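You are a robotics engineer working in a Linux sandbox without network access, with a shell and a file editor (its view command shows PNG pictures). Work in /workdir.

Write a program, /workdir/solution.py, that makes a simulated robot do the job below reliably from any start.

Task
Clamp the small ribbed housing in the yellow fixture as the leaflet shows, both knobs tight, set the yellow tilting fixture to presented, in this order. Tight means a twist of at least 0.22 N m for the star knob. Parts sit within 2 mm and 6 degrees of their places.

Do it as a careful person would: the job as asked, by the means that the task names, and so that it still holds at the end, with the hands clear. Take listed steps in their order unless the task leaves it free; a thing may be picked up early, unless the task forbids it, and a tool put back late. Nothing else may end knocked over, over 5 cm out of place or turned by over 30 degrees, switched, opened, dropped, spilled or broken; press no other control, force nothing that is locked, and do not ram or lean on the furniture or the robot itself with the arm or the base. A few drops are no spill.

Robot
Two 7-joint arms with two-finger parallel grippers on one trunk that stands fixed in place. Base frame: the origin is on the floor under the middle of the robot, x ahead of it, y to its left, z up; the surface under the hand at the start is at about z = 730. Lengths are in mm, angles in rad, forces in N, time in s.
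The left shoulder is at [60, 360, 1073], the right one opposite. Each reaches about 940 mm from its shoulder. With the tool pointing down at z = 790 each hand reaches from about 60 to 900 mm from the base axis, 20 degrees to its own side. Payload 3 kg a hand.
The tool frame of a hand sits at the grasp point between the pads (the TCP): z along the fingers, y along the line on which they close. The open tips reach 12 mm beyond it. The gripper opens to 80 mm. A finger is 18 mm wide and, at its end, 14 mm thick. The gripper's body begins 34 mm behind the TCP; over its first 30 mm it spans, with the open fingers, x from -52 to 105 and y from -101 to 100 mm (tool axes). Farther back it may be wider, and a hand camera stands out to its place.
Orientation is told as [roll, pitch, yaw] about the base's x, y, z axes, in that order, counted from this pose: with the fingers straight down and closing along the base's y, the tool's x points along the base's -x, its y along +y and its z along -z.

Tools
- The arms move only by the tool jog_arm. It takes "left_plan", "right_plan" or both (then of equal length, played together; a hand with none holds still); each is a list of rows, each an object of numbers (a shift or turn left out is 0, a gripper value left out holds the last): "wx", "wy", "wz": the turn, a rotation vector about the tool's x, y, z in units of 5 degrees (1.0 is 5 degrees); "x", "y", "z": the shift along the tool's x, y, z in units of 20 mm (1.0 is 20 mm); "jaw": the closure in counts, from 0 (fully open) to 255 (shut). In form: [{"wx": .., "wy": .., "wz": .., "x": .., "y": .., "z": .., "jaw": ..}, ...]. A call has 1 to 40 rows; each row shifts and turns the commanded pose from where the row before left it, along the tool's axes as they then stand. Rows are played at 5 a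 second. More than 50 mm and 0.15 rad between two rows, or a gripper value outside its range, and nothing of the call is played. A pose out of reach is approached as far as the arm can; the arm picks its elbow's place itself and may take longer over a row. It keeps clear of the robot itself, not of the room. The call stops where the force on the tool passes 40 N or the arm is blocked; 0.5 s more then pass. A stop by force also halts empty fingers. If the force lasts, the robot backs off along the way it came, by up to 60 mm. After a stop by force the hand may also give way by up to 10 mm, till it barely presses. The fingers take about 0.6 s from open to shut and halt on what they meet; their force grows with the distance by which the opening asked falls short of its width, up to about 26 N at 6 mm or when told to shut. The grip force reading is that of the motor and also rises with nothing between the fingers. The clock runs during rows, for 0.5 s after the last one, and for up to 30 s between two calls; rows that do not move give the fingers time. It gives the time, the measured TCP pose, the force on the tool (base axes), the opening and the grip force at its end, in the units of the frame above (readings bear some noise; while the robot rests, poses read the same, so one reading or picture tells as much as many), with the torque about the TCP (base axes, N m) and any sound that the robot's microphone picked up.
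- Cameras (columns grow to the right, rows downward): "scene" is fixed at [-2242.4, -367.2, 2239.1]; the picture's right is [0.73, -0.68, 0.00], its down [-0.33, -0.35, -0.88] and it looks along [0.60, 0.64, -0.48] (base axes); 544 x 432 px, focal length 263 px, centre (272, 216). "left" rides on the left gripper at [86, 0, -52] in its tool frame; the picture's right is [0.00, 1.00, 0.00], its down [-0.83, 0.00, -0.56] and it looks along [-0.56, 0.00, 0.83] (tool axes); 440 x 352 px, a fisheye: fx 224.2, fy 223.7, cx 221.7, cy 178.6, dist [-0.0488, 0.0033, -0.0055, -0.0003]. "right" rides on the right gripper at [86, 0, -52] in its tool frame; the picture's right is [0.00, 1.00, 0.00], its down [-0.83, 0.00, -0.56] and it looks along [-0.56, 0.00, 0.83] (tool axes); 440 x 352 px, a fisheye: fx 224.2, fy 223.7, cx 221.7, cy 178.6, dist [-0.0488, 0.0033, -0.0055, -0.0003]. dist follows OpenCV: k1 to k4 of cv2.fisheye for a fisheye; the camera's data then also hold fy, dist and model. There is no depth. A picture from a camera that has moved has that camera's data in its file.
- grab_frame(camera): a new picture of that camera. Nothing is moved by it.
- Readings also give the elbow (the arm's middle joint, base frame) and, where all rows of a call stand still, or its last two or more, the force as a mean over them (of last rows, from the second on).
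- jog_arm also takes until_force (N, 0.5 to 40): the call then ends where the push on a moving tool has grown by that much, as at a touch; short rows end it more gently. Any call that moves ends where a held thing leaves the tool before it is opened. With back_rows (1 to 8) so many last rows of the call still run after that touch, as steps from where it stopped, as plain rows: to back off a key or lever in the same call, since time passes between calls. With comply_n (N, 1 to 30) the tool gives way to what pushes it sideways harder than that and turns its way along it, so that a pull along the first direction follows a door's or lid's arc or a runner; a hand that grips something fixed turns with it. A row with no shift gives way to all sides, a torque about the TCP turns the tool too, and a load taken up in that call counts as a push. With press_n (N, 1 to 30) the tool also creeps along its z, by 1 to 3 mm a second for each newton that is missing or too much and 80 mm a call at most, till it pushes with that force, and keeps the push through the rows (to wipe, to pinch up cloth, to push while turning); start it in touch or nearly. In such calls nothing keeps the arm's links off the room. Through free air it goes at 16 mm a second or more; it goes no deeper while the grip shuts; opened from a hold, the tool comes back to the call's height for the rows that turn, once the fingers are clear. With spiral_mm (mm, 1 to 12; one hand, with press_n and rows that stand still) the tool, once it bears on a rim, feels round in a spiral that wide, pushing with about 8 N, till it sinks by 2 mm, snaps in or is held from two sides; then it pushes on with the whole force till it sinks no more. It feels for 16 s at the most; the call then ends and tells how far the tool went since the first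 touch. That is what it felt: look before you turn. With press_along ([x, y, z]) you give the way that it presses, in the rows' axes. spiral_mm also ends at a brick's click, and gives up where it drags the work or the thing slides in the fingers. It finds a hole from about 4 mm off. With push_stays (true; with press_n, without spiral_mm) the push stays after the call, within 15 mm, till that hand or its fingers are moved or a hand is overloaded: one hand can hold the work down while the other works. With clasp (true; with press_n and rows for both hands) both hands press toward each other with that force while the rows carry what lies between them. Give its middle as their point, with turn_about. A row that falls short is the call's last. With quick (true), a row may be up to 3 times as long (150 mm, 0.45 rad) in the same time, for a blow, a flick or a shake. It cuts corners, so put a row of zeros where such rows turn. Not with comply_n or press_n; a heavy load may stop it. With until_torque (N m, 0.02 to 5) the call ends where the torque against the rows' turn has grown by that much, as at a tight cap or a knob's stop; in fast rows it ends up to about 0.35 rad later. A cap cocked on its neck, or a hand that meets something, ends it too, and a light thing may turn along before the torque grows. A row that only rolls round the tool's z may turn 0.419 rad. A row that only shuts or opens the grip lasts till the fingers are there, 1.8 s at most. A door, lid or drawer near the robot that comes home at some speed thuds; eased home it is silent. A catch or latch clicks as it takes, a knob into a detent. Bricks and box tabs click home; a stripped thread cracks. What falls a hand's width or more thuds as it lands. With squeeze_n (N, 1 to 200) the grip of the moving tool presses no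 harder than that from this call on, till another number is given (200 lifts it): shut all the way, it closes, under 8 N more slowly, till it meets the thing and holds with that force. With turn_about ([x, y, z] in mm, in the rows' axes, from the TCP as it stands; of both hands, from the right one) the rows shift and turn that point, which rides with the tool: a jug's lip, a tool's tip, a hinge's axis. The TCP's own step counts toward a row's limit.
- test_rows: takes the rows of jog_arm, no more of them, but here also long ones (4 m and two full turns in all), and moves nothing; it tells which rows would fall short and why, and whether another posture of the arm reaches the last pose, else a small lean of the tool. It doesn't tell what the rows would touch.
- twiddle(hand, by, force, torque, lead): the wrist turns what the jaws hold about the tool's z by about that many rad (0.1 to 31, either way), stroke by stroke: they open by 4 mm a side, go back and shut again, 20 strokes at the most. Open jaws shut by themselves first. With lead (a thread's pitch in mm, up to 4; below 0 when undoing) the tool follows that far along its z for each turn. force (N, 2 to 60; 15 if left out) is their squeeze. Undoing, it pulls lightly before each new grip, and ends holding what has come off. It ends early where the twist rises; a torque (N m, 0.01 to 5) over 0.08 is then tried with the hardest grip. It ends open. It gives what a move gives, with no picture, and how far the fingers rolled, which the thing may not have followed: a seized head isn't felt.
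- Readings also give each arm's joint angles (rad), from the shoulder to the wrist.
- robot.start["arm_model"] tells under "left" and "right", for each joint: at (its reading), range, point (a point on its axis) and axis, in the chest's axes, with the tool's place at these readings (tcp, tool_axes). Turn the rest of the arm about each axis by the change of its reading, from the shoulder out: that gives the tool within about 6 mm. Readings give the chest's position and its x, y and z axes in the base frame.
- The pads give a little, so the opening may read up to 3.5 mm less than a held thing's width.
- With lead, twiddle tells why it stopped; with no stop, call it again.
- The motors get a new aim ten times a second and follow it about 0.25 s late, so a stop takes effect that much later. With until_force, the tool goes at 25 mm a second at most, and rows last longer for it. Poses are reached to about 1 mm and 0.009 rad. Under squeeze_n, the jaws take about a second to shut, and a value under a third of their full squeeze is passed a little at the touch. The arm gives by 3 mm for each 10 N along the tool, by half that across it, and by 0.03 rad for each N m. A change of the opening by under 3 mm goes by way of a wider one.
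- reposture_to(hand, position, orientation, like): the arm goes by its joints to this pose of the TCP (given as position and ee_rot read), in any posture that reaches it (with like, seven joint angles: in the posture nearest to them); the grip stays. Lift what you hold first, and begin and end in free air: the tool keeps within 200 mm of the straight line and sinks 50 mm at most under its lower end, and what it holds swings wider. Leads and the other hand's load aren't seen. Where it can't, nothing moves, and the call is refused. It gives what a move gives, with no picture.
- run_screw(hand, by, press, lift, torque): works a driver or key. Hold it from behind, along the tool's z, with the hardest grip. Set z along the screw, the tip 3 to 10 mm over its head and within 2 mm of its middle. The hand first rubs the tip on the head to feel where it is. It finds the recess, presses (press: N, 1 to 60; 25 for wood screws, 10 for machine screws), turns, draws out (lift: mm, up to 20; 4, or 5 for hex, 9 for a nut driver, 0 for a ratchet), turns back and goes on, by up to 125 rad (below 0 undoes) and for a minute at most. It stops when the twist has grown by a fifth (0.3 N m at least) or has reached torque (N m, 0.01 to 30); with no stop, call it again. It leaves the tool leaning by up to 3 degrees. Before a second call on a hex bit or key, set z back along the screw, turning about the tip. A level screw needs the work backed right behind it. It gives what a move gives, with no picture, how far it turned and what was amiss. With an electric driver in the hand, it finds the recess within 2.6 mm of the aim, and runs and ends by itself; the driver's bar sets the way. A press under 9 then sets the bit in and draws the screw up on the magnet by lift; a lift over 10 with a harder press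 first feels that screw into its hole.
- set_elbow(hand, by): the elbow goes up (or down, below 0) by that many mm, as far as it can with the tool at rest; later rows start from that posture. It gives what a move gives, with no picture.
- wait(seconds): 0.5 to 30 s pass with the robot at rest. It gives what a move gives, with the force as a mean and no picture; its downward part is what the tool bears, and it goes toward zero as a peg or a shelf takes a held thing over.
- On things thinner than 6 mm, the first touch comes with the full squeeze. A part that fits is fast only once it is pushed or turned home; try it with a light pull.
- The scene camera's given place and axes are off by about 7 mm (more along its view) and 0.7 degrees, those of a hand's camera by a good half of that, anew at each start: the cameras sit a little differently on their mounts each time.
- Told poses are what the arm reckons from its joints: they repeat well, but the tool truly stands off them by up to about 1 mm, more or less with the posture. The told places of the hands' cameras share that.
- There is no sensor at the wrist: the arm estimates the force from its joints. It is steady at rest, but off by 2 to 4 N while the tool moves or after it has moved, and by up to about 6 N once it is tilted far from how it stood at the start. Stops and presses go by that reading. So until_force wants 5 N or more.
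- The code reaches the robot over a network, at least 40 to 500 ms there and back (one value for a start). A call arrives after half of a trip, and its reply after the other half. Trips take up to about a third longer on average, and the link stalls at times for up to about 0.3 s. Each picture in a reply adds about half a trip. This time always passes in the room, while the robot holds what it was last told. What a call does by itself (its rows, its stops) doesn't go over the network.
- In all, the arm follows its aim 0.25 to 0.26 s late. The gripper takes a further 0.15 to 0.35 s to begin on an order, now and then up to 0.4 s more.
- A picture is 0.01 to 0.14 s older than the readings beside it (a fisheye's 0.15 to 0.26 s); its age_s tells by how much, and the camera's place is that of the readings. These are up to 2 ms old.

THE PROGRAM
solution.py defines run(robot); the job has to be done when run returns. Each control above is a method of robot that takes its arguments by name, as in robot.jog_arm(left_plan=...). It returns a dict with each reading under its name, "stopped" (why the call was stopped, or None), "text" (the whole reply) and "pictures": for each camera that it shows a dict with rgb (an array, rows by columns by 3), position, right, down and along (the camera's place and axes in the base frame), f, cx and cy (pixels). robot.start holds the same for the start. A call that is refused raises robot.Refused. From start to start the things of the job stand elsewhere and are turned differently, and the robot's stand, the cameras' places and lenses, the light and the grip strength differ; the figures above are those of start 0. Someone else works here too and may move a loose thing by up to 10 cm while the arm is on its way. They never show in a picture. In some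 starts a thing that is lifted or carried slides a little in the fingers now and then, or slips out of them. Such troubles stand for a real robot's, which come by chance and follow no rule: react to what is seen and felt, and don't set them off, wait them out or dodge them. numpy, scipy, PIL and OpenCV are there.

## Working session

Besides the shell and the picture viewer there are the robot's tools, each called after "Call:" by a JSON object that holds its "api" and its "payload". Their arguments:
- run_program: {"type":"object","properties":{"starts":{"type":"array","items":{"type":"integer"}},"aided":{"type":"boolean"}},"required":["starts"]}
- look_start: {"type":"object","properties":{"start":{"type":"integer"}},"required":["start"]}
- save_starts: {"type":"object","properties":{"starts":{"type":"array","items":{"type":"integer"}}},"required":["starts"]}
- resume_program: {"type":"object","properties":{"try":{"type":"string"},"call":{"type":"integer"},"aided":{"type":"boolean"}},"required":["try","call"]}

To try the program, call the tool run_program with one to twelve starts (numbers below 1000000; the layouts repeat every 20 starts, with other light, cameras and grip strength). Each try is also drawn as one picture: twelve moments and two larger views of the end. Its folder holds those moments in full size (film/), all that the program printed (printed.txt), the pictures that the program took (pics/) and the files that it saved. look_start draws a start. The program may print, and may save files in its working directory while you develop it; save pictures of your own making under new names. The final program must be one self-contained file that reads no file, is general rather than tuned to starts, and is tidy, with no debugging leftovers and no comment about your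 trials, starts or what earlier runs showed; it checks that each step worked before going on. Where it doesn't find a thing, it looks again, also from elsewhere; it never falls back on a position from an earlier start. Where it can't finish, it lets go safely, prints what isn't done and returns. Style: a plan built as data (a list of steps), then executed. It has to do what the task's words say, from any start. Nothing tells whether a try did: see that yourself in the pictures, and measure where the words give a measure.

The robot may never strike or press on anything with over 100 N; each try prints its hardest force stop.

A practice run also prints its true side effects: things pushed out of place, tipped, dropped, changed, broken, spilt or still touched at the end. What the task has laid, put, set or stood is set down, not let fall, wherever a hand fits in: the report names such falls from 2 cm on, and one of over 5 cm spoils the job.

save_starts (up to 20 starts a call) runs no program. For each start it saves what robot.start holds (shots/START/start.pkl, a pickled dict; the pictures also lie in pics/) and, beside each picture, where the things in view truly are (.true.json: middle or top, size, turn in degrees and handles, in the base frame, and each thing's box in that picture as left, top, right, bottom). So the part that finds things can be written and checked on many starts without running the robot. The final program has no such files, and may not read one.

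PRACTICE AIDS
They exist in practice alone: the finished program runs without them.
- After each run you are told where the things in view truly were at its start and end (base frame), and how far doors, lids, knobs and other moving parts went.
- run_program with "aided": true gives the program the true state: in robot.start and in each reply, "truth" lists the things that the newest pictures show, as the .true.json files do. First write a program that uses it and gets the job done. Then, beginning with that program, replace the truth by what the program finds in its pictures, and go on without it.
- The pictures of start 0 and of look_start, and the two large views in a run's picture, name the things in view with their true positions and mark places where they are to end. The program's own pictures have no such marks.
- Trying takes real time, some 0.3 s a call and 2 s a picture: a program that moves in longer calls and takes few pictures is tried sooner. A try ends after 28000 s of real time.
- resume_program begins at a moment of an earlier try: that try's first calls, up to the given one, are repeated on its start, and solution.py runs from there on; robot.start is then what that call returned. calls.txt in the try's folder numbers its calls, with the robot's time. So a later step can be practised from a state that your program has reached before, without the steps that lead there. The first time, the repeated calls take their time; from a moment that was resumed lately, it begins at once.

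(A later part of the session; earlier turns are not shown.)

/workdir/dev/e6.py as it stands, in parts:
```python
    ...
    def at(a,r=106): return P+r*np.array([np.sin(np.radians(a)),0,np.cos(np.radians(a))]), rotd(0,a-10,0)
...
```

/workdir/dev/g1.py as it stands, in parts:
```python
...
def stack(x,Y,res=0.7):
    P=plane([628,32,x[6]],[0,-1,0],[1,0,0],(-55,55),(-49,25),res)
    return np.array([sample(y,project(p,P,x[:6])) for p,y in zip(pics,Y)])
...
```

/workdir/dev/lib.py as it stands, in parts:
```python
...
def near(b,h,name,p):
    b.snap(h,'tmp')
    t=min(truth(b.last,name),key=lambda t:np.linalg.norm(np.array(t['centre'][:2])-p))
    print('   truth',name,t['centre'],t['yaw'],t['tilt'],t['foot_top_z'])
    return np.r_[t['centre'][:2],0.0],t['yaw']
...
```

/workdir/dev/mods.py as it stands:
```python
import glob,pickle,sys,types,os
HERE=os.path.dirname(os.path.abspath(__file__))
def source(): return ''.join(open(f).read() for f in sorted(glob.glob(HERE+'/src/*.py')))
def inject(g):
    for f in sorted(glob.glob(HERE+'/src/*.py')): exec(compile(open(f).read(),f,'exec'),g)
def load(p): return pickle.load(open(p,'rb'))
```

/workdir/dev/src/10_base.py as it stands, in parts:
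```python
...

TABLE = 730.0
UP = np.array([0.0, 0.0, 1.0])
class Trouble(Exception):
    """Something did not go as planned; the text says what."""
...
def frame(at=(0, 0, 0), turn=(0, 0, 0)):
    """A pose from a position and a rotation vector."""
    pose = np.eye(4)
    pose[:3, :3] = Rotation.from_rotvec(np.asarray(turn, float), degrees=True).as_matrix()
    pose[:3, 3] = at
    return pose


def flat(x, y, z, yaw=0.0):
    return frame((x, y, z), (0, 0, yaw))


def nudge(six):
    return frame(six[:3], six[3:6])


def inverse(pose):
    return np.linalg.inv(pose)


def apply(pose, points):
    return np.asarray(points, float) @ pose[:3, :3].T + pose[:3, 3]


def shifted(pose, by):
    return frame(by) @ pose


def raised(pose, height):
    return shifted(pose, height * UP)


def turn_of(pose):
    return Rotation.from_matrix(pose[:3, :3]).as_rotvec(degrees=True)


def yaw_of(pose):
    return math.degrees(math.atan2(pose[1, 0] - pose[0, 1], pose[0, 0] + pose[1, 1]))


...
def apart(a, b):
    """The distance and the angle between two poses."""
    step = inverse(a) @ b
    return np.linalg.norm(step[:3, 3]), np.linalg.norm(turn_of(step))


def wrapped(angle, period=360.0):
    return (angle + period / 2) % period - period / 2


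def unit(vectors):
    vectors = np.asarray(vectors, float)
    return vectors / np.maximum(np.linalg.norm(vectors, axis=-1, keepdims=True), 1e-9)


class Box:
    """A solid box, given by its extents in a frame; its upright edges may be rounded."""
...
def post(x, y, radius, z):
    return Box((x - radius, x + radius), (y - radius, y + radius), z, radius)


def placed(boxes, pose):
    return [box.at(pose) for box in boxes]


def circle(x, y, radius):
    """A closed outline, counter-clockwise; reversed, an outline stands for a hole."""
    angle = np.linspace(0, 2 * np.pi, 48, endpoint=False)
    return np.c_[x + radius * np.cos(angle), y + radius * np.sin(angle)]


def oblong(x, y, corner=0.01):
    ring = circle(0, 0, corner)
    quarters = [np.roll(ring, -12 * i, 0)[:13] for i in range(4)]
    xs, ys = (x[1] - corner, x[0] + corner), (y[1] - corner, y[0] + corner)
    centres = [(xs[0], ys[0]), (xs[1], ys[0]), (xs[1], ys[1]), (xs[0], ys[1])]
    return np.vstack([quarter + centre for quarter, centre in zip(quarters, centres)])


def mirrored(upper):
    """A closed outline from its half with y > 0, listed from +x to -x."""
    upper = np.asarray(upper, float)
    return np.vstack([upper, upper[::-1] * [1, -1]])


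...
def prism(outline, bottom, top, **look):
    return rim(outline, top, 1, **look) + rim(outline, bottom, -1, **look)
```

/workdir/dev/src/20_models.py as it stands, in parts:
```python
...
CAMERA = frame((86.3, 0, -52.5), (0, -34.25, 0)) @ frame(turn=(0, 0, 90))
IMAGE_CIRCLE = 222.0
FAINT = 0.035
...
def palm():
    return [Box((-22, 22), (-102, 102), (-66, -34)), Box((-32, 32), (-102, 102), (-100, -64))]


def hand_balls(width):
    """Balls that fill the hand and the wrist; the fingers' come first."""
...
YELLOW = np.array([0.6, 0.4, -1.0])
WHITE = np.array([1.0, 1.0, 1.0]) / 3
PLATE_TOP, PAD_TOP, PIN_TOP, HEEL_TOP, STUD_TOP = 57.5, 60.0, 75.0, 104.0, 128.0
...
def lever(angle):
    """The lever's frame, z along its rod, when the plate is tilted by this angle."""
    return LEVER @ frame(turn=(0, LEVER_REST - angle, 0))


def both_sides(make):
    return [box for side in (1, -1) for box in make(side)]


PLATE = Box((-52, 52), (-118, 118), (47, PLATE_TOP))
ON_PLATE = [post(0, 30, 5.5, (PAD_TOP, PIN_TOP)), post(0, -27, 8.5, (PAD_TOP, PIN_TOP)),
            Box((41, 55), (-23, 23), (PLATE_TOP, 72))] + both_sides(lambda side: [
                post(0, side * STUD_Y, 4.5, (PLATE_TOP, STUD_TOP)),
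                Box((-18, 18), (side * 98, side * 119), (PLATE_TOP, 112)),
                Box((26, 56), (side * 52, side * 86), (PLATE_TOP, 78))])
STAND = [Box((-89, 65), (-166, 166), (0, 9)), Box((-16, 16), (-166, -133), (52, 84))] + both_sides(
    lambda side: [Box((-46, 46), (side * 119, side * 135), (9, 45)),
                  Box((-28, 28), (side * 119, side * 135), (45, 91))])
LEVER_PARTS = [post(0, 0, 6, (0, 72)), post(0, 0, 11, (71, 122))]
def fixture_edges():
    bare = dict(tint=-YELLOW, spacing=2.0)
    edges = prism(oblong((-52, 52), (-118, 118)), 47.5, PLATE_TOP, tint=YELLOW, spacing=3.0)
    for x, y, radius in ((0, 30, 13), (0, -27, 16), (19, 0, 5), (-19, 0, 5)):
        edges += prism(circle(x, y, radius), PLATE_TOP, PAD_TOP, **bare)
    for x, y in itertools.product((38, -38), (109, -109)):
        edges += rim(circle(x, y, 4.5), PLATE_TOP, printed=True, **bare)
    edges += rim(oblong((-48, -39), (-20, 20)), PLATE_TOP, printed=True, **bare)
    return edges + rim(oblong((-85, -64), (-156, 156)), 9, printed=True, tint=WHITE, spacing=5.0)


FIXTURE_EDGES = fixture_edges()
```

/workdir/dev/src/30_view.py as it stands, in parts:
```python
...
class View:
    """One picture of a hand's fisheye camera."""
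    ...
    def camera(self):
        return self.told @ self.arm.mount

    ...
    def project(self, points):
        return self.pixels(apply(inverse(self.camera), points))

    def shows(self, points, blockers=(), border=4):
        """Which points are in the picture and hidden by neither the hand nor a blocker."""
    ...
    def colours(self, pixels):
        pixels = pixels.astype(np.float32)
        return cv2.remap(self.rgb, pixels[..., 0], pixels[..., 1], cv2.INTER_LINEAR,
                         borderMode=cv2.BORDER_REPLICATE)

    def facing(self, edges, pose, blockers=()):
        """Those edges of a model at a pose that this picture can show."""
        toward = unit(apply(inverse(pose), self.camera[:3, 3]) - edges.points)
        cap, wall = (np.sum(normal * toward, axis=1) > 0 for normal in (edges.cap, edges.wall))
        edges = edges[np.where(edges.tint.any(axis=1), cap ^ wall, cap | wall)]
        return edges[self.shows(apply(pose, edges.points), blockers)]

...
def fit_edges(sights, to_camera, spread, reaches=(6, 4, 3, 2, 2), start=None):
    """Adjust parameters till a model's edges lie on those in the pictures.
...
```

View /workdir/dev/a.png

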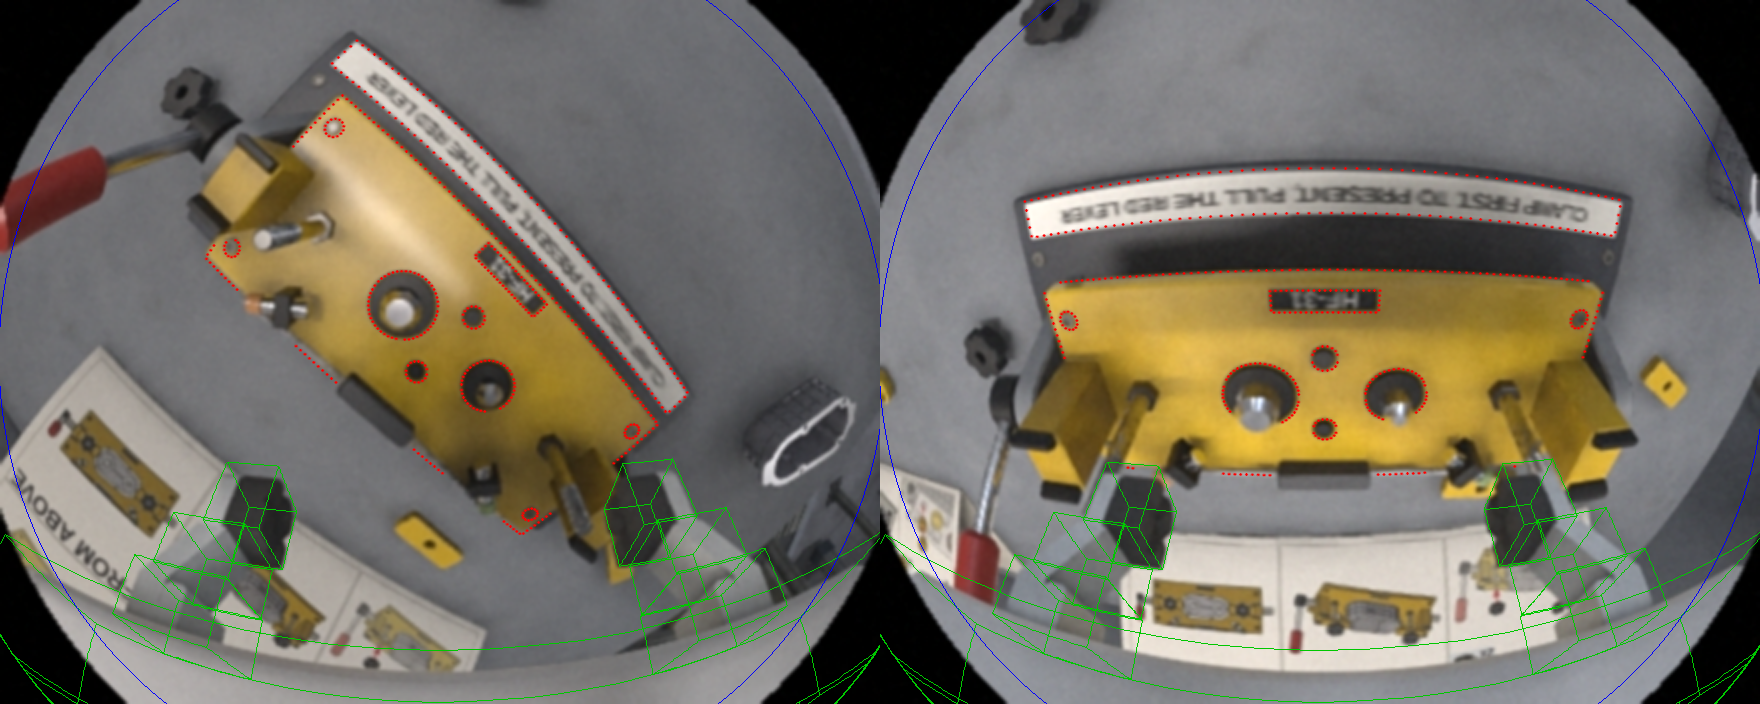

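```bash
cd /workdir/dev/src
python - <<'E'
import re
s=open('20_models.py').read()
s=s.replace("IMAGE_CIRCLE = 222.0","IMAGE_CIRCLE = 230.0")
s=s.replace("return [Box((-22, 22), (-102, 102), (-66, -34)), Box((-32, 32), (-102, 102), (-100, -64))]",
"return [Box((-17, 17), (-102, 102), (-66, -34)), Box((-32, 32), (-102, 102), (-100, -60))]")
s=s.replace("""tint=YELLOW, spacing=3.0)
""","""tint=YELLOW, spacing=3.0)
    edges = edges[(edges.points[:, 0] < 50) | (np.abs(edges.points[:, 1]) > 88)]
""")
s+='''FIXTURE_BLOCKERS = ([Box((-51, 51), (-117, 117), (48.5, PLATE_TOP - 1))] + ON_PLATE + STAND[1:]
                    + placed(LEVER_PARTS, lever(0)))


def fixture_boxes(pose):
    return placed([PLATE] + ON_PLATE + STAND + placed(LEVER_PARTS, lever(0)), pose)


# ---------------------------------------------------------------- the leaflets
# A leaflet stands as a tent; its frame lies under the middle of the foot of its printed face.

LEAFLET_HALF_WIDTH, LEAFLET_SLOPE = 210.0, 282.0
LEAFLET_FACE = frame(turn=(0, -70, 0))
LEAFLET_BACK = frame((193, 0, 0), (0, -110, 0))
LEAFLET_SIDES = (-LEAFLET_HALF_WIDTH, LEAFLET_HALF_WIDTH)
LEAFLET_EDGES = rim(oblong((0, LEAFLET_SLOPE), LEAFLET_SIDES), 0, printed=True, tint=WHITE, spacing=8.0)
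LEAFLET = [Box((0, LEAFLET_SLOPE), LEAFLET_SIDES, (-4, 0), pose=LEAFLET_FACE),
           Box((0, LEAFLET_SLOPE), LEAFLET_SIDES, (0, 4), pose=LEAFLET_BACK)]


'''
s=s.replace("FIXTURE_EDGES = fixture_edges()\n\n\n","FIXTURE_EDGES = fixture_edges()\n")
open('20_models.py','w').write(s)
E
cat > 40_find.py <<'E'
# ---------------------------------------------------------------- finding things

class Chart:
    """A level grid on which several pictures are redrawn as if seen from straight above."""

    def __init__(self, x, y, cell):
        self.cell = cell
        self.xs, self.ys = np.arange(*x, cell), np.arange(*y, cell)

    def points(self, z):
        return np.stack(np.broadcast_arrays(self.xs[:, None], self.ys, z), axis=-1)

    def blend(self, views, z, feature, blockers=()):
        """The mean of a feature of the pictures at a height; nearer views count more."""
        points, total, weights = self.points(z), 0.0, 0.0
        for view in views:
            seen = cv2.erode(view.shows(points, blockers).astype(np.uint8), np.ones((3, 3)))
            ray = view.camera[:3, 3] - points
            weight = seen * (ray[..., 2] / np.sum(ray ** 2, axis=-1)) ** 4
            total = total + weight[..., None] * feature(view.colours(view.project(points)))
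            weights = weights + weight
        return (total / np.maximum(weights, 1e-30)[..., None]).astype(np.float32), weights > 0

    def peaks(self, field, stencil, yaws, count, spacing):
        """The best places (score, x, y, yaw) of a stencil, given by yaw as points and weights."""
        scores = []
        for yaw in yaws:
            points, weights = stencil(yaw)
            cells = np.round(points[:, :2] / self.cell).astype(int)
            reach = np.abs(cells).max(axis=0)
            kernel = np.zeros((*(2 * reach + 1), field.shape[2]), np.float32)
            np.add.at(kernel, tuple((cells + reach).T), weights)
            scores.append(sum(cv2.filter2D(field[..., c], -1, kernel[..., c],
                                           borderType=cv2.BORDER_CONSTANT)
                              for c in range(field.shape[2])))
        best, which = np.max(scores, axis=0), np.argmax(scores, axis=0)
        found = []
        for _ in range(count):
            i, j = np.unravel_index(best.argmax(), best.shape)
            found.append((best[i, j], self.xs[i], self.ys[j], yaws[which[i, j]]))
            best[np.hypot(self.xs[:, None] - self.xs[i], self.ys - self.ys[j]) < spacing] = -np.inf
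        return found


def patches(*areas):
    """A stencil from rectangles (x, y, weight); each adds its mean times its weight."""
    grids = [Chart(x, y, 1.5).points(0).reshape(-1, 3) for x, y, _ in areas]
    weights = np.concatenate([np.full(len(grid), area[2] / len(grid))
                              for grid, area in zip(grids, areas)])
    return lambda yaw: (apply(flat(0, 0, 0, yaw), np.vstack(grids)), weights[:, None])


def yellowness(colours):
    share = (colours @ YELLOW) / (colours.mean(axis=-1) + 0.1)
    return np.clip((share[..., None] - 0.2) / 0.25, 0, 1)


def brightness(colours):
    return np.log(colours.mean(axis=-1, keepdims=True) + 0.05)


def spot_fixture(views):
    """The fixture's rough pose, from its yellow plate, or None."""
    chart = Chart((200, 1000), (-700, 700), 4.0)
    field, _ = chart.blend(views, TABLE + PLATE_TOP, yellowness)
    plate = patches(((-52, 52), (-118, 118), 1), ((-76, -56), (-118, 118), -0.5),
                    ((56, 76), (-118, 118), -0.25), ((-50, -25), (122, 142), -0.125),
                    ((-50, -25), (-142, -122), -0.125))
    score, x, y, yaw = chart.peaks(field, plate, np.arange(-45, 46, 3), 1, 0)[0]
    return flat(x, y, TABLE, yaw) if score > 0.4 else None


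def spot_leaflets(views, fixture):
    """The poses of the leaflets, from the bright foot of their faces."""
    chart = Chart((450, 1150), (-900, 700), 4.0)
    blockers = fixture_boxes(fixture)
    field, seen = chart.blend(views, TABLE, brightness, blockers)
    around = cv2.blur(field[..., 0], (41, 41)) / np.maximum(cv2.blur(seen * 1.0, (41, 41)), 1e-3)
    field = (np.clip(field[..., 0] - around, -0.3, 0.3) * seen).astype(np.float32)[..., None]
    width = LEAFLET_HALF_WIDTH
    foot = patches(((2, 24), (-width, width), 1), ((-20, -2), (-width, width), -0.8),
                   ((2, 24), (width, width + 40), -0.1), ((2, 24), (-width - 40, -width), -0.1))
    found = []
    for score, x, y, yaw in chart.peaks(field, foot, np.arange(-30, 31, 2), 3, 1.8 * width):
        pose = flat(x, y, TABLE, yaw)
        sights = [(view, view.facing(LEAFLET_EDGES, pose @ LEAFLET_FACE, blockers)) for view in views]
        fit = fit_edges(sights, lambda v, view: inverse(view.camera) @ pose @ flat(v[0], v[1], 0, v[2])
                        @ LEAFLET_FACE, (10, 15, 2), (9, 7, 5, 3, 3))
        print('   leaflet', round(float(score), 2), x, y, yaw, fit) #DEV
        if score > 0.15:
            found.append(pose @ flat(fit.values[0], fit.values[1], 0, fit.values[2]))
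    return found


E
cd ..; cat > t2.py <<'E'
from mods import *
inject(globals())
import time,json
np.set_printoptions(precision=1,suppress=True,linewidth=150)
arm=types.SimpleNamespace(mount=np.eye(4))
for s in range(0,20,2):
    st=load(f'../shots/{s}/start.pkl')
    views=[View(st['pictures'][h],arm,80) for h in ('left','right')]
    tr=[x for c in ('left','right','scene') for x in json.load(open(f'../shots/{s}/pics/000_{c}.true.json'))['things']]
    t=time.time(); F=spot_fixture(views)
    print(s,F[:2,3]-[x for x in tr if 'pivot' in x][0]['pivot'][:2],yaw_of(F),round(time.time()-t,2))
    L=spot_leaflets(views,F)
E
python t2.py | sed 's/np.float64//; s/Fit(values=array//' | cut -c1-100
```

```text
0 [-2.  2.] 0.0 0.34
   leaflet 0.32 778.0 108.0 2 ([-4. ,  1.2,  0.2]), support=(0.36926933251935923), count=308)
   leaflet 0.22 914.0 -692.0 2 ([ 2. , 16.1, -0.1]), support=(0.25437868659708623), count=180)
   leaflet 0.17 510.0 -624.0 0 ([ 1.2, -5. ,  0.3]), support=(0.40511008336579707), count=95)
2 [-4. -2.] 0.0 0.3
   leaflet 0.31 838.0 4.0 0 ([-3.2, -4.7, -0.5]), support=(0.6047502726292681), count=255)
   leaflet 0.24 830.0 -644.0 2 ([ 0.1,  0.7, -1.1]), support=(0.3815900357971576), count=224)
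   leaflet 0.14 634.0 364.0 -2 ([-1.9, -9.3,  0.5]), support=(0.13184016668723428), count=211)
4 [0. 2.] 0.0 0.46
   leaflet 0.31 762.0 40.0 -6 ([-7.4, -7.7, -0.6]), support=(0.36066918912041884), count=303)
   leaflet 0.23 834.0 -656.0 2 ([-1.6, 30.8, -1.3]), support=(0.5040193315650087), count=225)
   leaflet 0.17 654.0 436.0 -2 ([-1.5, -1.2,  0.4]), support=(0.1411289859110177), count=235)
6 [-8. -4.] 0.0 0.38
   leaflet 0.35 822.0 64.0 2 ([-2.5,  3.4,  0.4]), support=(0.44400888605654454), count=314)
   leaflet 0.24 822.0 -596.0 0 ([-0.3, 17.7,  0.2]), support=(0.4152204367834803), count=223)
   leaflet 0.17 738.0 516.0 0 ([ 0.9,  2.7, -0. ]), support=(0.1534768718155373), count=224)
8 [-8.  2.] -3.0000000000000004 0.37
   leaflet 0.35 842.0 24.0 0 ([-2.8, -2.7, -0.2]), support=(0.45423301264938626), count=272)
   leaflet 0.25 826.0 -652.0 0 ([-2.6, 17. ,  0.2]), support=(0.47549788264299353), count=263)
   leaflet 0.18 674.0 432.0 -2 ([-1.5,  0.9,  0.4]), support=(0.13487172764655628), count=206)
10 [-4.  4.] 3.0000000000000004 0.33
   leaflet 0.33 834.0 268.0 -2 ([-2.4, -6.4,  0.7]), support=(0.5048569159356037), count=226)
   leaflet 0.24 822.0 -452.0 0 ([-1.1, -0.1, -0.5]), support=(0.29212951570696394), count=233)
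   leaflet 0.11 1050.0 -764.0 30 ([ 5.5, 26.6,  2.5]), support=(0.16798865390873938), count=245)
12 [-4. -2.] 0.0 0.33
   leaflet 0.32 946.0 132.0 0 ([-5.1, -3.9, -0.8]), support=(0.4328518108354915), count=273)
   leaflet 0.26 934.0 -552.0 2 ([ 1. , 30.6, -1.7]), support=(0.3647125516934968), count=280)
   leaflet 0.14 710.0 480.0 2 ([-0.8,  3.8, -0.4]), support=(0.11447068919981826), count=238)
14 [-10.  -2.] 0.0 0.31
   leaflet 0.31 890.0 120.0 0 ([-8.4, -5.1,  0. ]), support=(0.36616562421861987), count=286)
   leaflet 0.28 870.0 -532.0 0 ([-1.4, 14.4,  0.2]), support=(0.4387000660724191), count=288)
   leaflet 0.15 686.0 492.0 -2 ([-2.2, -1. , -0. ]), support=(0.13125181602174663), count=209)
16 [-8.  0.] 0.0 0.33
   leaflet 0.3 926.0 24.0 -4 ([-4.8, -8.1,  0.4]), support=(0.435844765501144), count=225)
   leaflet 0.23 666.0 -736.0 -2 ([-0.7,  4.9,  1.6]), support=(0.25408964835249986), count=142)
   leaflet 0.19 1038.0 -664.0 30 ([ 1.8, -8. , -0.7]), support=(0.3229524016588551), count=148)
18 [-4.  0.] 0.0 0.3
   leaflet 0.34 826.0 100.0 -2 ([-4.3, -6. ,  2.1]), support=(0.359310222619335), count=309)
   leaflet 0.23 826.0 -580.0 0 ([-2.9, 11.8,  0.6]), support=(0.33945669934656186), count=251)
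   leaflet 0.16 690.0 464.0 2 ([-1.4,  4.3, -1.6]), support=(0.14492063571101324), count=223)
```

```bash
cd /workdir/dev/src; df -h /workdir | tail -1; ls ../../runs/010_start17/pics | head -5
cat > 50_arm.py <<'E'
# ---------------------------------------------------------------- the arms

SHOULDERS = {"left": (60.0, 360.0, 1073.0), "right": (60.0, -360.0, 1073.0)}
TWIST_RANGE = {"left": (-209.0, 119.0), "right": (-119.0, 209.0)}
WRIST_REACH, FLANGE_DEPTH, WRIST_OFFSET = 706.0, 207.0, 88.0
TWIST_MARGIN = 14.0


def tool_at(x, y, z, yaw=0.0, pitch=0.0):
    """A pose of the tool. With yaw and pitch zero it points down, the camera toward -x."""
    return flat(x, y, z, yaw) @ frame(turn=(0, pitch, 0)) @ POINTING_DOWN


def row_between(a, b):
    step = inverse(a) @ b
    values = np.r_[step[:3, 3] / 20, turn_of(step) / 5]
    return dict(zip(("x", "y", "z", "wx", "wy", "wz"), map(float, values)))


def jaw_row(width):
    return {"jaw": int(np.clip(round(255 * (1 - width / FULLY_OPEN)), 0, 255))}


class Arm:
    """One arm: its reach, its pose as far as it is known, and its calls to the robot."""

    def __init__(self, robot, side):
        self.robot, self.side = robot, side
        self.shoulder = np.array(SHOULDERS[side])
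        self.mount = np.eye(4)
        self.bias = np.zeros(3)
        self.reading = robot.start
        self.pose = self.measured()

    def read(self, name):
        return np.array(self.reading[f"{self.side}_{name}"], float)

    @property
    def width(self):
        return float(self.read("gripper_width"))

    def measured(self):
        turn = Rotation.from_euler("xyz", self.read("ee_rot")).as_rotvec(degrees=True)
        return frame(self.read("position") + self.bias, turn) @ POINTING_DOWN

    def wrist(self, pose):
        """The wrist's place, and how far the last joint is turned, for a pose of the tool."""
        axis = pose[:3, 2]
        flange = pose[:3, 3] - FLANGE_DEPTH * axis
        outward = flange - self.shoulder
        outward = unit(outward - (outward @ axis) * axis)
        middle = np.mean(TWIST_RANGE[self.side])
        twist = math.degrees(math.atan2(-outward @ pose[:3, 1], -outward @ pose[:3, 0]))
        return flange - WRIST_OFFSET * outward, middle + wrapped(twist - middle)

    def stretch(self, pose):
        return np.linalg.norm(self.wrist(pose)[0] - self.shoulder)

    def reaches(self, pose, slack=0.0):
        low, high = TWIST_RANGE[self.side]
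        margin = TWIST_MARGIN - slack
        return (self.stretch(pose) <= WRIST_REACH + slack
                and low + margin <= self.wrist(pose)[1] <= high - margin)

    def drawn_in(self, pose):
        """The pose, moved level toward the shoulder as far as the arm's length asks."""
        while self.stretch(pose) > WRIST_REACH and self.stretch(pose) < 3 * WRIST_REACH:
            toward = (self.shoulder - self.wrist(pose)[0]) * [1, 1, 0]
            pose = shifted(pose, 3 * unit(toward))
        return pose

    def coordinates(self, pose):
        """Position, swing away from upright, and the yaw that the last joint's range allows."""
        axis = pose[:3, 2]
        swing = unit(np.cross(axis, UP)) * math.degrees(math.acos(np.clip(-axis[2], -1, 1)))
        yaw = yaw_of(frame(turn=-swing) @ pose @ POINTING_DOWN)
        wrist, twist = self.wrist(pose)
        about = math.degrees(math.atan2(*(wrist - self.shoulder)[1::-1])) + twist
        return np.r_[pose[:3, 3], swing, about + wrapped(yaw - about)]

    def path(self, poses, step=40.0, turn=7.0):
        """Poses from the first of these through the others, in small steps."""
        path = [poses[0]]
        for a, b in itertools.pairwise(map(self.coordinates, poses)):
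            angle = np.linalg.norm((b - a)[3:6]) + abs((b - a)[6])
            count = math.ceil(max(np.linalg.norm((b - a)[:3]) / step, angle / turn) - 1e-6)
            for c in np.linspace(a, b, count + 1)[1:]:
                path.append(frame(c[:3], c[3:6]) @ tool_at(0, 0, 0, c[6]))
        return path

    def call(self, control, **arguments):
        try:
            self.reading = getattr(self.robot, control)(**arguments)
        except self.robot.Refused as refusal:
            raise Trouble(f"the {self.side} arm refused a call: {refusal}") from refusal
        return self.reading

    def play(self, rows, **options):
        """Play rows. Returns why they were stopped, or None."""
        for first in range(0, len(rows), 40):
            plan = {f"{self.side}_plan": rows[first:first + 40]}
            stopped = self.call("jog_arm", **plan, **options)["stopped"]
            if stopped:
                self.pose = self.measured()
                return stopped
        return None

    def glide(self, *poses, step=40.0, turn=7.0, **options):
        """Go straight through these poses. Returns why the move was stopped, or None."""
        path = self.path([self.pose, *poses], step, turn)
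        stopped = self.play([row_between(a, b) for a, b in itertools.pairwise(path)] + [{}], **options)
        if not stopped:
            distance, angle = apart(self.measured(), path[-1])
            if distance > 8 or angle > 3:
                self.pose = self.measured()
                raise Trouble(f"the {self.side} arm fell {distance:.0f} mm short of its pose")
            self.pose = path[-1]
        return stopped

    def go(self, *poses, **options):
        """Like glide, where nothing should be in the way."""
        stopped = self.glide(*poses, **options)
        if stopped:
            raise Trouble(f"the {self.side} arm was stopped: {stopped}")

    def could_follow(self, poses):
        """Ask the robot whether the arm can go from here through these poses."""
        path = self.path([self.pose, *poses], 250.0, 45.0)
        rows = [row_between(a, b) for a, b in itertools.pairwise(path)][:40] or [{}]
        try:
            reply = self.robot.test_rows(**{f"{self.side}_plan": rows})
        except self.robot.Refused:
            return False
        return "short" not in reply["text"]

    def set_jaws(self, width):
        self.play([jaw_row(width), {}, {}])
        return self.width

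    def look(self):
        """A new picture; the camera's place also tells the tool's pose best."""
        picture = self.call("grab_frame", camera=self.side)["pictures"][self.side]
        view = View(picture, self, self.width)
        self.pose = view.tool
        self.bias = self.pose[:3, 3] - self.read("position")
        return view


def clearances(poses, balls, boxes):
    """For each pose of the tool, the least gap between the balls that it carries and the boxes."""
    poses = np.array(poses)
    centres = balls[:, :3] @ poses[:, :3, :3].transpose(0, 2, 1) + poses[:, None, :3, 3]
    least = np.full(len(poses), 100.0)
    hub, spread = centres.mean(axis=1), np.linalg.norm(balls[:, :3] - balls[:, :3].mean(0), axis=1)
    for box in boxes:
        near = box.distance(hub) < (spread + balls[:, 3]).max() + least
        if near.any():
            gaps = (box.distance(centres[near]) - balls[:, 3]).min(axis=1)
            least[near] = np.minimum(least[near], gaps)
    return least


def table_up_to(height):
    return Box((200, 1400), (-1400, 1400), (TABLE - 300, TABLE + height))


def route(arm, start, goal, balls, boxes, margin=12.0):
    """Poses that lead from start to goal: up, across as low as is clear, and down. Or None."""
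    ends = np.minimum(clearances([start, goal], balls, boxes) - 1.5, 4.0)
    across = boxes + [table_up_to(LOOSE_HEIGHT)]

    def lifted(pose, z):
        return arm.drawn_in(raised(pose, z - pose[2, 3])) if z > pose[2, 3] else pose

    def clear(poses, things, gap):
        path = arm.path(poses, 15.0, 6.0)
        return (clearances(path, balls, things).min() >= gap
                and all(arm.reaches(pose, slack=10.0) for pose in path[1:-1]))

    for z in np.arange(min(start[2, 3], goal[2, 3]), TABLE + 440, 20.0):
        first, last = lifted(start, z), lifted(goal, z)
        if clearances([first, last], balls, across).min() < margin:
            continue
        a, b = arm.coordinates(first), arm.coordinates(last)
        middle = (a + b) / 2
        halfway = arm.drawn_in(frame(middle[:3], middle[3:6]) @ tool_at(0, 0, 0, middle[6]))
        if (clear([first, halfway, last], across, margin) and clear([start, first], boxes, ends[0])
                and clear([last, goal], boxes, ends[1])):
            return [first, halfway, last, goal]
    return None


E
sed -i 's/^TABLE = 730.0$/TABLE = 730.0\nLOOSE_HEIGHT = 48.0/' 10_base.py
cd ..; cat > hooks.py <<'E'
import pickle
_n = [0]
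_look = Arm.look
TAG = ['v', None]
def _save(self):
    view = _look(self)
    rep = self.reading
    pic = dict(rep['pictures'][self.side], side=self.side, width=self.width, truth=rep.get('truth'), tag=TAG[0], note=TAG[1], mount=self.mount, t=rep['t'])
    pickle.dump(pic, open(f'p{_n[0]:03d}.pkl', 'wb')); view.name = _n[0]; _n[0] += 1
    return view
Arm.look = _save
E
cat > c1.py <<'E'
def run(robot):
    arms = {s: Arm(robot, s) for s in ('left', 'right')}
    views = [View(robot.start['pictures'][s], a, a.width) for s, a in arms.items()]
    F = spot_fixture(views)
    boxes = fixture_boxes(F) + placed(LEAFLET, F @ flat(128, 60, 0))
    balls = hand_balls(80)
    park = {'left': tool_at(420, 440, 1100), 'right': tool_at(420, -440, 1100)}
    def to(arm, goal):
        r = route(arm, arm.pose, goal, balls, boxes)
        if r is None or not arm.could_follow(r): print('no route', arm.side, goal[:3, 3], r is None); return False
        arm.go(*r); return True
    to(arms['right'], park['right'])
    for s, sign in (('left', 1), ('right', -1)):
        arm = arms[s]
        TAG[0] = 'survey'
        for y in (290, 50):
            if to(arm, arm.drawn_in(F @ tool_at(0, sign * y, 320, 0, 25))): arm.look()
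        TAG[0] = 'cal'
        for x, z, yaw in ((-10, 165, 0), (0, 215, 80), (0, 215, -80), (0, 290, -sign * 170)):
            if to(arm, arm.drawn_in(F @ tool_at(x, 0, z, yaw))): arm.look()
        to(arm, park[s])
E
cat > mk.sh <<'E'
#!/bin/bash
cd /workdir/dev; cat src/*.py "$@" > ../solution.py; python -m py_compile ../solution.py
E
chmod +x mk.sh; sed -i '/#DEV/d' src/40_find.py; ./mk.sh hooks.py c1.py
```

```text
/dev/vda        252G  1.6G   80G   2% /
000_left.json
000_left.png
000_right.json
000_right.png
000_scene.json
```

Call:
{"api": "run_program", "payload": {"starts": [0,16], "aided": true}}

```text
start 0: the program crashed; ended at 5 s after 5 calls; force stops 0; side effects: none; picture: runs/014_start0/film.png
truly, at the start (base frame, mm): small ribbed housing middle [715.0, 102.0, 752.0], turned -96.0 degrees; clamp strap middle [579.0, 356.0, 735.0], turned 88.0 degrees; clamp strap middle [708.0, 335.0, 735.0], turned 11.0 degrees; star knob middle [645.0, -130.0, 740.0], turned 92.0 degrees; star knob middle [721.0, -4.0, 740.0], turned -70.0 degrees; yellow tilting fixture middle [581.0, 68.0, 795.0], turned to -0.0 degrees (shut 0.0, open 40.0); wide bore plug middle [623.0, -353.0, 738.0], turned -90.0 degrees; oil seal middle [538.0, -353.0, 736.0], turned -90.0 degrees
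truly, at the end (base frame, mm): small ribbed housing middle [715.0, 102.0, 752.0], turned -96.0 degrees; clamp strap middle [579.0, 356.0, 735.0], turned 88.0 degrees; clamp strap middle [708.0, 335.0, 735.0], turned 11.0 degrees; star knob middle [645.0, -130.0, 740.0], turned 92.0 degrees; star knob middle [721.0, -4.0, 740.0], turned -70.0 degrees; yellow tilting fixture middle [581.0, 68.0, 795.0], turned to -0.0 degrees (shut 0.0, open 40.0); oil seal middle [538.0, -353.0, 736.0], turned -90.0 degrees; wide bore plug middle [623.0, -353.0, 738.0], turned -90.0 degrees
truly, parts that move: yellow tilting fixture turns from 0 (shut) to 40 (open) degrees: -0 at the start, -0 to -0 on the way, -0 at the end
Traceback (most recent call last):
  File "solution.py", line 725, in run
    if to(arm, arm.drawn_in(F @ tool_at(0, sign * y, 320, 0, 25))): arm.look()
                                                                    ~~~~~~~~^^
  File "solution.py", line 703, in _save
    view = _look(self)
  File "solution.py", line 648, in look
    view = View(picture, self, self.width)
                               ^^^^^^^^^^
  File "solution.py", line 545, in width
    return float(self.read("gripper_width"))
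                 ~~~~~~~~~^^^^^^^^^^^^^^^^^
  File "solution.py", line 541, in read
    return np.array(self.reading[f"{self.side}_{name}"], float)
                    ~~~~~~~~~~~~^^^^^^^^^^^^^^^^^^^^^^^
KeyError: 'left_gripper_width'

start 16: the program crashed; ended at 5 s after 5 calls; force stops 0; side effects: none; picture: runs/014_start16/film.png
truly, at the start (base frame, mm): small ribbed housing middle [502.0, 148.0, 752.0], turned 162.0 degrees; clamp strap middle [779.0, 298.0, 735.0], turned 142.0 degrees; clamp strap middle [845.0, 10.0, 735.0], turned -105.0 degrees; star knob middle [837.0, -74.0, 740.0], turned -80.0 degrees; star knob middle [723.0, -309.0, 740.0], turned 169.0 degrees; yellow tilting fixture middle [731.0, -82.0, 795.0], turned to -0.0 degrees (shut 0.0, open 40.0)
truly, at the end (base frame, mm): small ribbed housing middle [502.0, 148.0, 752.0], turned 162.0 degrees; clamp strap middle [779.0, 298.0, 735.0], turned 142.0 degrees; clamp strap middle [845.0, 10.0, 735.0], turned -105.0 degrees; star knob middle [837.0, -74.0, 740.0], turned -80.0 degrees; star knob middle [723.0, -309.0, 740.0], turned 169.0 degrees; yellow tilting fixture middle [731.0, -82.0, 795.0], turned to -0.0 degrees (shut 0.0, open 40.0); leaflet middle [1014.0, 15.0, 863.0], turned -94.0 degrees
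truly, parts that move: yellow tilting fixture turns from 0 (shut) to 40 (open) degrees: -0 at the start, -0 to -0 on the way, -0 at the end
Traceback (most recent call last):
  File "solution.py", line 725, in run
    if to(arm, arm.drawn_in(F @ tool_at(0, sign * y, 320, 0, 25))): arm.look()
                                                                    ~~~~~~~~^^
  File "solution.py", line 703, in _save
    view = _look(self)
  File "solution.py", line 648, in look
    view = View(picture, self, self.width)
                               ^^^^^^^^^^
  File "solution.py", line 545, in width
    return float(self.read("gripper_width"))
                 ~~~~~~~~~^^^^^^^^^^^^^^^^^
  File "solution.py", line 541, in read
    return np.array(self.reading[f"{self.side}_{name}"], float)
                    ~~~~~~~~~~~~^^^^^^^^^^^^^^^^^^^^^^^
KeyError: 'left_gripper_width'
```

```bash
cd /workdir/dev; python - <<'E'
s=open('src/50_arm.py').read()
s=s.replace("""            self.reading = getattr(self.robot, control)(**arguments)
        except self.robot.Refused as refusal:
            raise Trouble(f"the {self.side} arm refused a call: {refusal}") from refusal
        return self.reading
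""","""            reply = getattr(self.robot, control)(**arguments)
        except self.robot.Refused as refusal:
            raise Trouble(f"the {self.side} arm refused a call: {refusal}") from refusal
        self.reading.update(reply)
        return reply
""").replace("self.reading = robot.start","self.reading = dict(robot.start)")
open('src/50_arm.py','w').write(s)
E
./mk.sh hooks.py c1.py
```

```text
(no output)
```

Call:
{"api": "run_program", "payload": {"starts": [0,16], "aided": true}}

```text
start 0: the program ran to its end; ended at 53 s after 39 calls; force stops 0; side effects: none; picture: runs/015_start0/film.png
truly, at the start (base frame, mm): small ribbed housing middle [715.0, 102.0, 752.0], turned -96.0 degrees; clamp strap middle [579.0, 356.0, 735.0], turned 88.0 degrees; clamp strap middle [708.0, 335.0, 735.0], turned 11.0 degrees; star knob middle [645.0, -130.0, 740.0], turned 92.0 degrees; star knob middle [721.0, -4.0, 740.0], turned -70.0 degrees; yellow tilting fixture middle [581.0, 68.0, 795.0], turned to -0.0 degrees (shut 0.0, open 40.0); wide bore plug middle [623.0, -353.0, 738.0], turned -90.0 degrees; oil seal middle [538.0, -353.0, 736.0], turned -90.0 degrees
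truly, at the end (base frame, mm): small ribbed housing middle [715.0, 102.0, 752.0], turned -96.0 degrees; clamp strap middle [579.0, 356.0, 735.0], turned 88.0 degrees; clamp strap middle [708.0, 335.0, 735.0], turned 11.0 degrees; star knob middle [645.0, -130.0, 740.0], turned 92.0 degrees; star knob middle [721.0, -4.0, 740.0], turned -70.0 degrees; yellow tilting fixture middle [581.0, 68.0, 795.0], turned to -0.0 degrees (shut 0.0, open 40.0); oil seal middle [538.0, -353.0, 736.0], turned -90.0 degrees; wide bore plug middle [623.0, -353.0, 738.0], turned -90.0 degrees
truly, parts that move: yellow tilting fixture turns from 0 (shut) to 40 (open) degrees: -0 at the start, -0 to -0 on the way, -0 at the end
no route right [576.  84. 945.] True

start 16: the program ran to its end; ended at 68 s after 42 calls; force stops 0; side effects: none; picture: runs/015_start16/film.png
truly, at the start (base frame, mm): small ribbed housing middle [502.0, 148.0, 752.0], turned 162.0 degrees; clamp strap middle [779.0, 298.0, 735.0], turned 142.0 degrees; clamp strap middle [845.0, 10.0, 735.0], turned -105.0 degrees; star knob middle [837.0, -74.0, 740.0], turned -80.0 degrees; star knob middle [723.0, -309.0, 740.0], turned 169.0 degrees; yellow tilting fixture middle [731.0, -82.0, 795.0], turned to -0.0 degrees (shut 0.0, open 40.0)
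truly, at the end (base frame, mm): small ribbed housing middle [502.0, 148.0, 752.0], turned 162.0 degrees; clamp strap middle [779.0, 298.0, 735.0], turned 142.0 degrees; clamp strap middle [845.0, 10.0, 735.0], turned -105.0 degrees; star knob middle [837.0, -74.0, 740.0], turned -80.0 degrees; star knob middle [723.0, -309.0, 740.0], turned 169.0 degrees; yellow tilting fixture middle [731.0, -82.0, 795.0], turned to -0.0 degrees (shut 0.0, open 40.0)
truly, parts that move: yellow tilting fixture turns from 0 (shut) to 40 (open) degrees: -0 at the start, -0 to -0 on the way, -0 at the end
```

```bash
cd /workdir/dev; cat > src/25_parts.py <<'E'
# ---------------------------------------------------------------- the loose parts
# A part's frame lies in the middle of its underside, with x along its length.

Kind = namedtuple("Kind", "name height edges walls boxes period grip_height grips")
Grip = namedtuple("Grip", "yaw width opening")


def merged(*outlines, without=()):
    """The outline round several shapes, with some others cut away."""
    canvas = np.zeros((1400, 1400), np.uint8)
    for value, shapes in ((1, outlines), (0, without)):
        for shape in shapes:
            cv2.fillPoly(canvas, [np.round(shape * 10 + 700).astype(np.int32)], value)
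    contour = max(cv2.findContours(canvas, cv2.RETR_EXTERNAL, cv2.CHAIN_APPROX_NONE)[0], key=len)
    return (contour[::-4, 0] - 700) / 10


def hull(*outlines):
    return cv2.convexHull(np.vstack(outlines).astype(np.float32))[:, 0].astype(float)


def housing():
    """Open side up; +x is the end with the big bore."""
    holes = [(x, side * y) for x, y in ((-14, 22.5), (40, 21.5)) for side in (1, -1)]
    bosses = [circle(x, y, 5.5) for x, y in holes]
    tabs = mirrored([(61, 11.5), (50, 15), (-50, 15), (-61, 11.5)])
    outside = merged(hull(circle(-30, 0, 25), circle(27, 0, 28.3)), tabs, *bosses)
    inside = merged(hull(circle(-30, 0, 19), circle(27, 0, 22.5)), without=bosses)
    edges = rim(outside, 44) + rim(inside[::-1], 44)
    for x, y in holes:
        edges += rim(circle(x, y, 2.3)[::-1], 44)
    for x, bore, boss in ((27, 9, 16), (-30, 6, 13)):
        edges += rim(circle(x, 0, bore)[::-1], 11) + rim(circle(x, 0, boss), 11)
    walls = both_sides(lambda side: [Box((-45, 45), (side * 20, side * 26), (11, 43)),
                                     Box((side * 47, side * 58), (-22, 22), (11, 43))])
    boxes = [Box((-55, 55), (-28, 28), (0, 44), 24), Box((-61, 61), (-13, 13), (30, 44))]
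    return Kind("housing", 44, edges, walls, boxes, 360, 31, [Grip(0, 54, 80), Grip(180, 54, 80)])


def strap():
    edges = prism(oblong((-29, 29), (-11, 11), 4), 0, 10, spacing=1.5) + rim(circle(0, 0, 4.8)[::-1], 10)
    grips = [Grip(0, 21.5, 44), Grip(180, 21.5, 44), Grip(90, 58, 80), Grip(270, 58, 80)]
    return Kind("strap", 10, edges, [], [Box((-29, 29), (-11, 11), (0, 10), 4)], 180, 9, grips)


def knob():
    lobes = [circle(12 * math.cos(a), 12 * math.sin(a), 6) for a in np.radians(range(0, 360, 60))]
    star = merged(circle(0, 0, 14.5), *lobes)
    edges = rim(star, 21, spacing=1.2) + rim(circle(0, 0, 5.5)[::-1], 21)
    grips = [Grip(yaw, 32.5, 54) for yaw in range(0, 360, 60)]
    return Kind("knob", 21, edges, [], [post(0, 0, 17.5, (0, 21))], 60, 17, grips)


HOUSING, STRAP, KNOB = housing(), strap(), knob()


E
cat > dv.py <<'E'
from mods import *
inject(globals())
import time,json
np.set_printoptions(precision=2,suppress=True,linewidth=160)
def area(o): return 0.5*np.sum(o[:,0]*np.roll(o[:,1],-1)-o[:,1]*np.roll(o[:,0],-1))
def show(v,gain=110): return np.clip(v.rgb[...,::-1]*gain,0,255).astype(np.uint8)
def dots(im,uv,col=(0,0,255),r=6):
    for u in uv: cv2.circle(im,tuple(np.round(np.asarray(u)*8).astype(int)),r,col,-1,cv2.LINE_AA,3)
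    return im
def draw(v,items,sc=2,gain=110):
    im=cv2.resize(show(v,gain),None,fx=sc,fy=sc,interpolation=cv2.INTER_CUBIC)
    for k,(e,T) in enumerate(items): dots(im,(v.project(apply(T,e.points))+.5)*sc-.5,[(0,0,255),(0,255,0),(255,128,0)][k%3])
    return im
def crop(v,T,e,size=300,gain=110,more=()):
    uv=v.project(apply(T,e.points)); c=(uv.min(0)+uv.max(0))/2; r=max(np.ptp(uv,axis=0).max()*0.65,20); sc=size/2/r
    M=np.array([[sc,0,size/2-sc*c[0]],[0,sc,size/2-sc*c[1]]])
    im=cv2.warpAffine(show(v,gain),M,(size,size),flags=cv2.INTER_CUBIC)
    for e2,T2 in more: dots(im,v.project(apply(T2,e2.points))@M[:,:2].T+M[:,2],(0,255,0),5)
    return dots(im,uv@M[:,:2].T+M[:,2],r=5)
def ortho(v,T,z,xr,yr,res):
    ch=Chart(xr,yr,res); im=v.colours(v.project(apply(T,ch.points(z))))
    return im.transpose(1,0,2)
def label(im,s): cv2.putText(im,s,(3,13),0,0.42,(0,255,255),1); return im
def sheet(ims,cols,out='a.png'):
    ims=list(ims)
    while len(ims)%cols: ims.append(np.zeros_like(ims[0]))
    cv2.imwrite(out,np.vstack([np.hstack(ims[i:i+cols]) for i in range(0,len(ims),cols)]))
KINDS={'small ribbed housing':HOUSING,'clamp strap':STRAP,'star knob':KNOB}
def true_pose(t): return flat(t['centre'][0],t['centre'][1],t['foot_top_z'][0],t['yaw'])
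E
cat > t3.py <<'E'
from dv import *
print(area(circle(0,0,1)),area(merged(circle(0,0,10))),area(oblong((0,2),(0,3))))
arm=types.SimpleNamespace(mount=nudge(np.load('off6L.npy')))
rows=[]
for names,nm,xr,yr,res in ((['hou0','hou2','hou4','hou6'],'small ribbed housing',(-70,70),(-35,35),0.16),(['str0','str1','str2'],'clamp strap',(-35,35),(-17.5,17.5),0.08)):
    K=KINDS[nm]
    for n in names[:4 if K is HOUSING else 2]:
        p=load(f'../runs/004_start6/{n}.pkl'); v=View(p,arm,p['width'])
        t=min([t for t in p['truth'] if t['name']==nm],key=lambda t:np.linalg.norm(np.array(t['centre'])-p['tcp'])); T=true_pose(t)
        r=fit_edges([(v,v.facing(K.edges,T,placed(K.walls,T)))],lambda q,v:inverse(v.camera)@T@flat(q[0],q[1],0,q[2]),(3,3,3),(4,3,2,2)); print(n,r)
        T=T@flat(r.values[0],r.values[1],0,r.values[2])
        im=np.ascontiguousarray(np.clip(ortho(v,T,K.height,xr,yr,res)[...,::-1]*110,0,255).astype(np.uint8))[:437,:875].copy()
        P=K.edges.points; P=P[P[:,2]==K.height]; rows.append(dots(im,(P[:,:2]-[xr[0],yr[0]])/res,r=8))
sheet(rows,2)
E
python t3.py
```

```text
3.1326286132812386 313.08 5.9999132628613285Traceback (most recent call last):
  File "/workdir/dev/t3.py", line 9, in <module>
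    t=min([t for t in p['truth'] if t['name']==nm],key=lambda t:np.linalg.norm(np.array(t['centre'])-p['tcp'])); T=true_pose(t)
                      ~^^^^^^^^^
TypeError: 'NoneType' object is not iterable
```

View /workdir/dev/a.png

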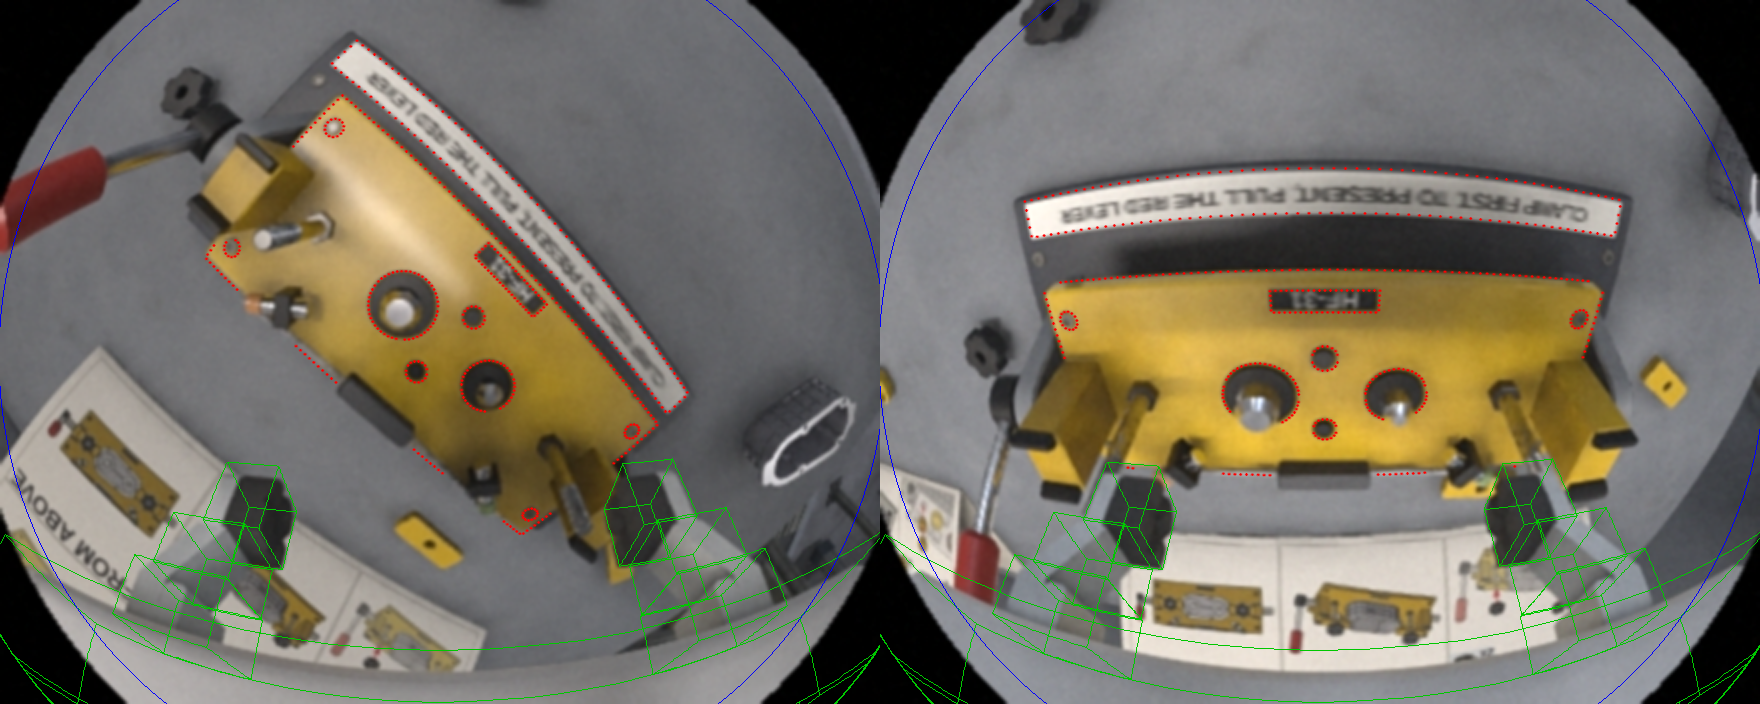

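```bash
cd /workdir/dev; sed -i "s/^        t=min.*/        T=flat(476,304,730,157) if K is HOUSING else flat(668,285,730,61)/" t3.py; python t3.py | cut -c1-120
```

```text
3.1326286132812386 313.08 5.9999132628613285
hou0 Fit(values=array([0.24, 0.21, 0.01]), support=np.float64(0.621675445307292), count=407)
hou2 Fit(values=array([-0.53, -0.87,  0.13]), support=np.float64(0.5985493889076657), count=451)
hou4 Fit(values=array([-0.12, -1.61, -0.47]), support=np.float64(0.660496970001769), count=409)
hou6 Fit(values=array([ 0.06, -0.84,  0.21]), support=np.float64(0.7094695657968594), count=333)
str0 Fit(values=array([ 0.66,  0.4 , -0.05]), support=np.float64(0.6554278779685031), count=157)
str1 Fit(values=array([ 1.01,  0.63, -0.36]), support=np.float64(0.744192103012959), count=117)
```

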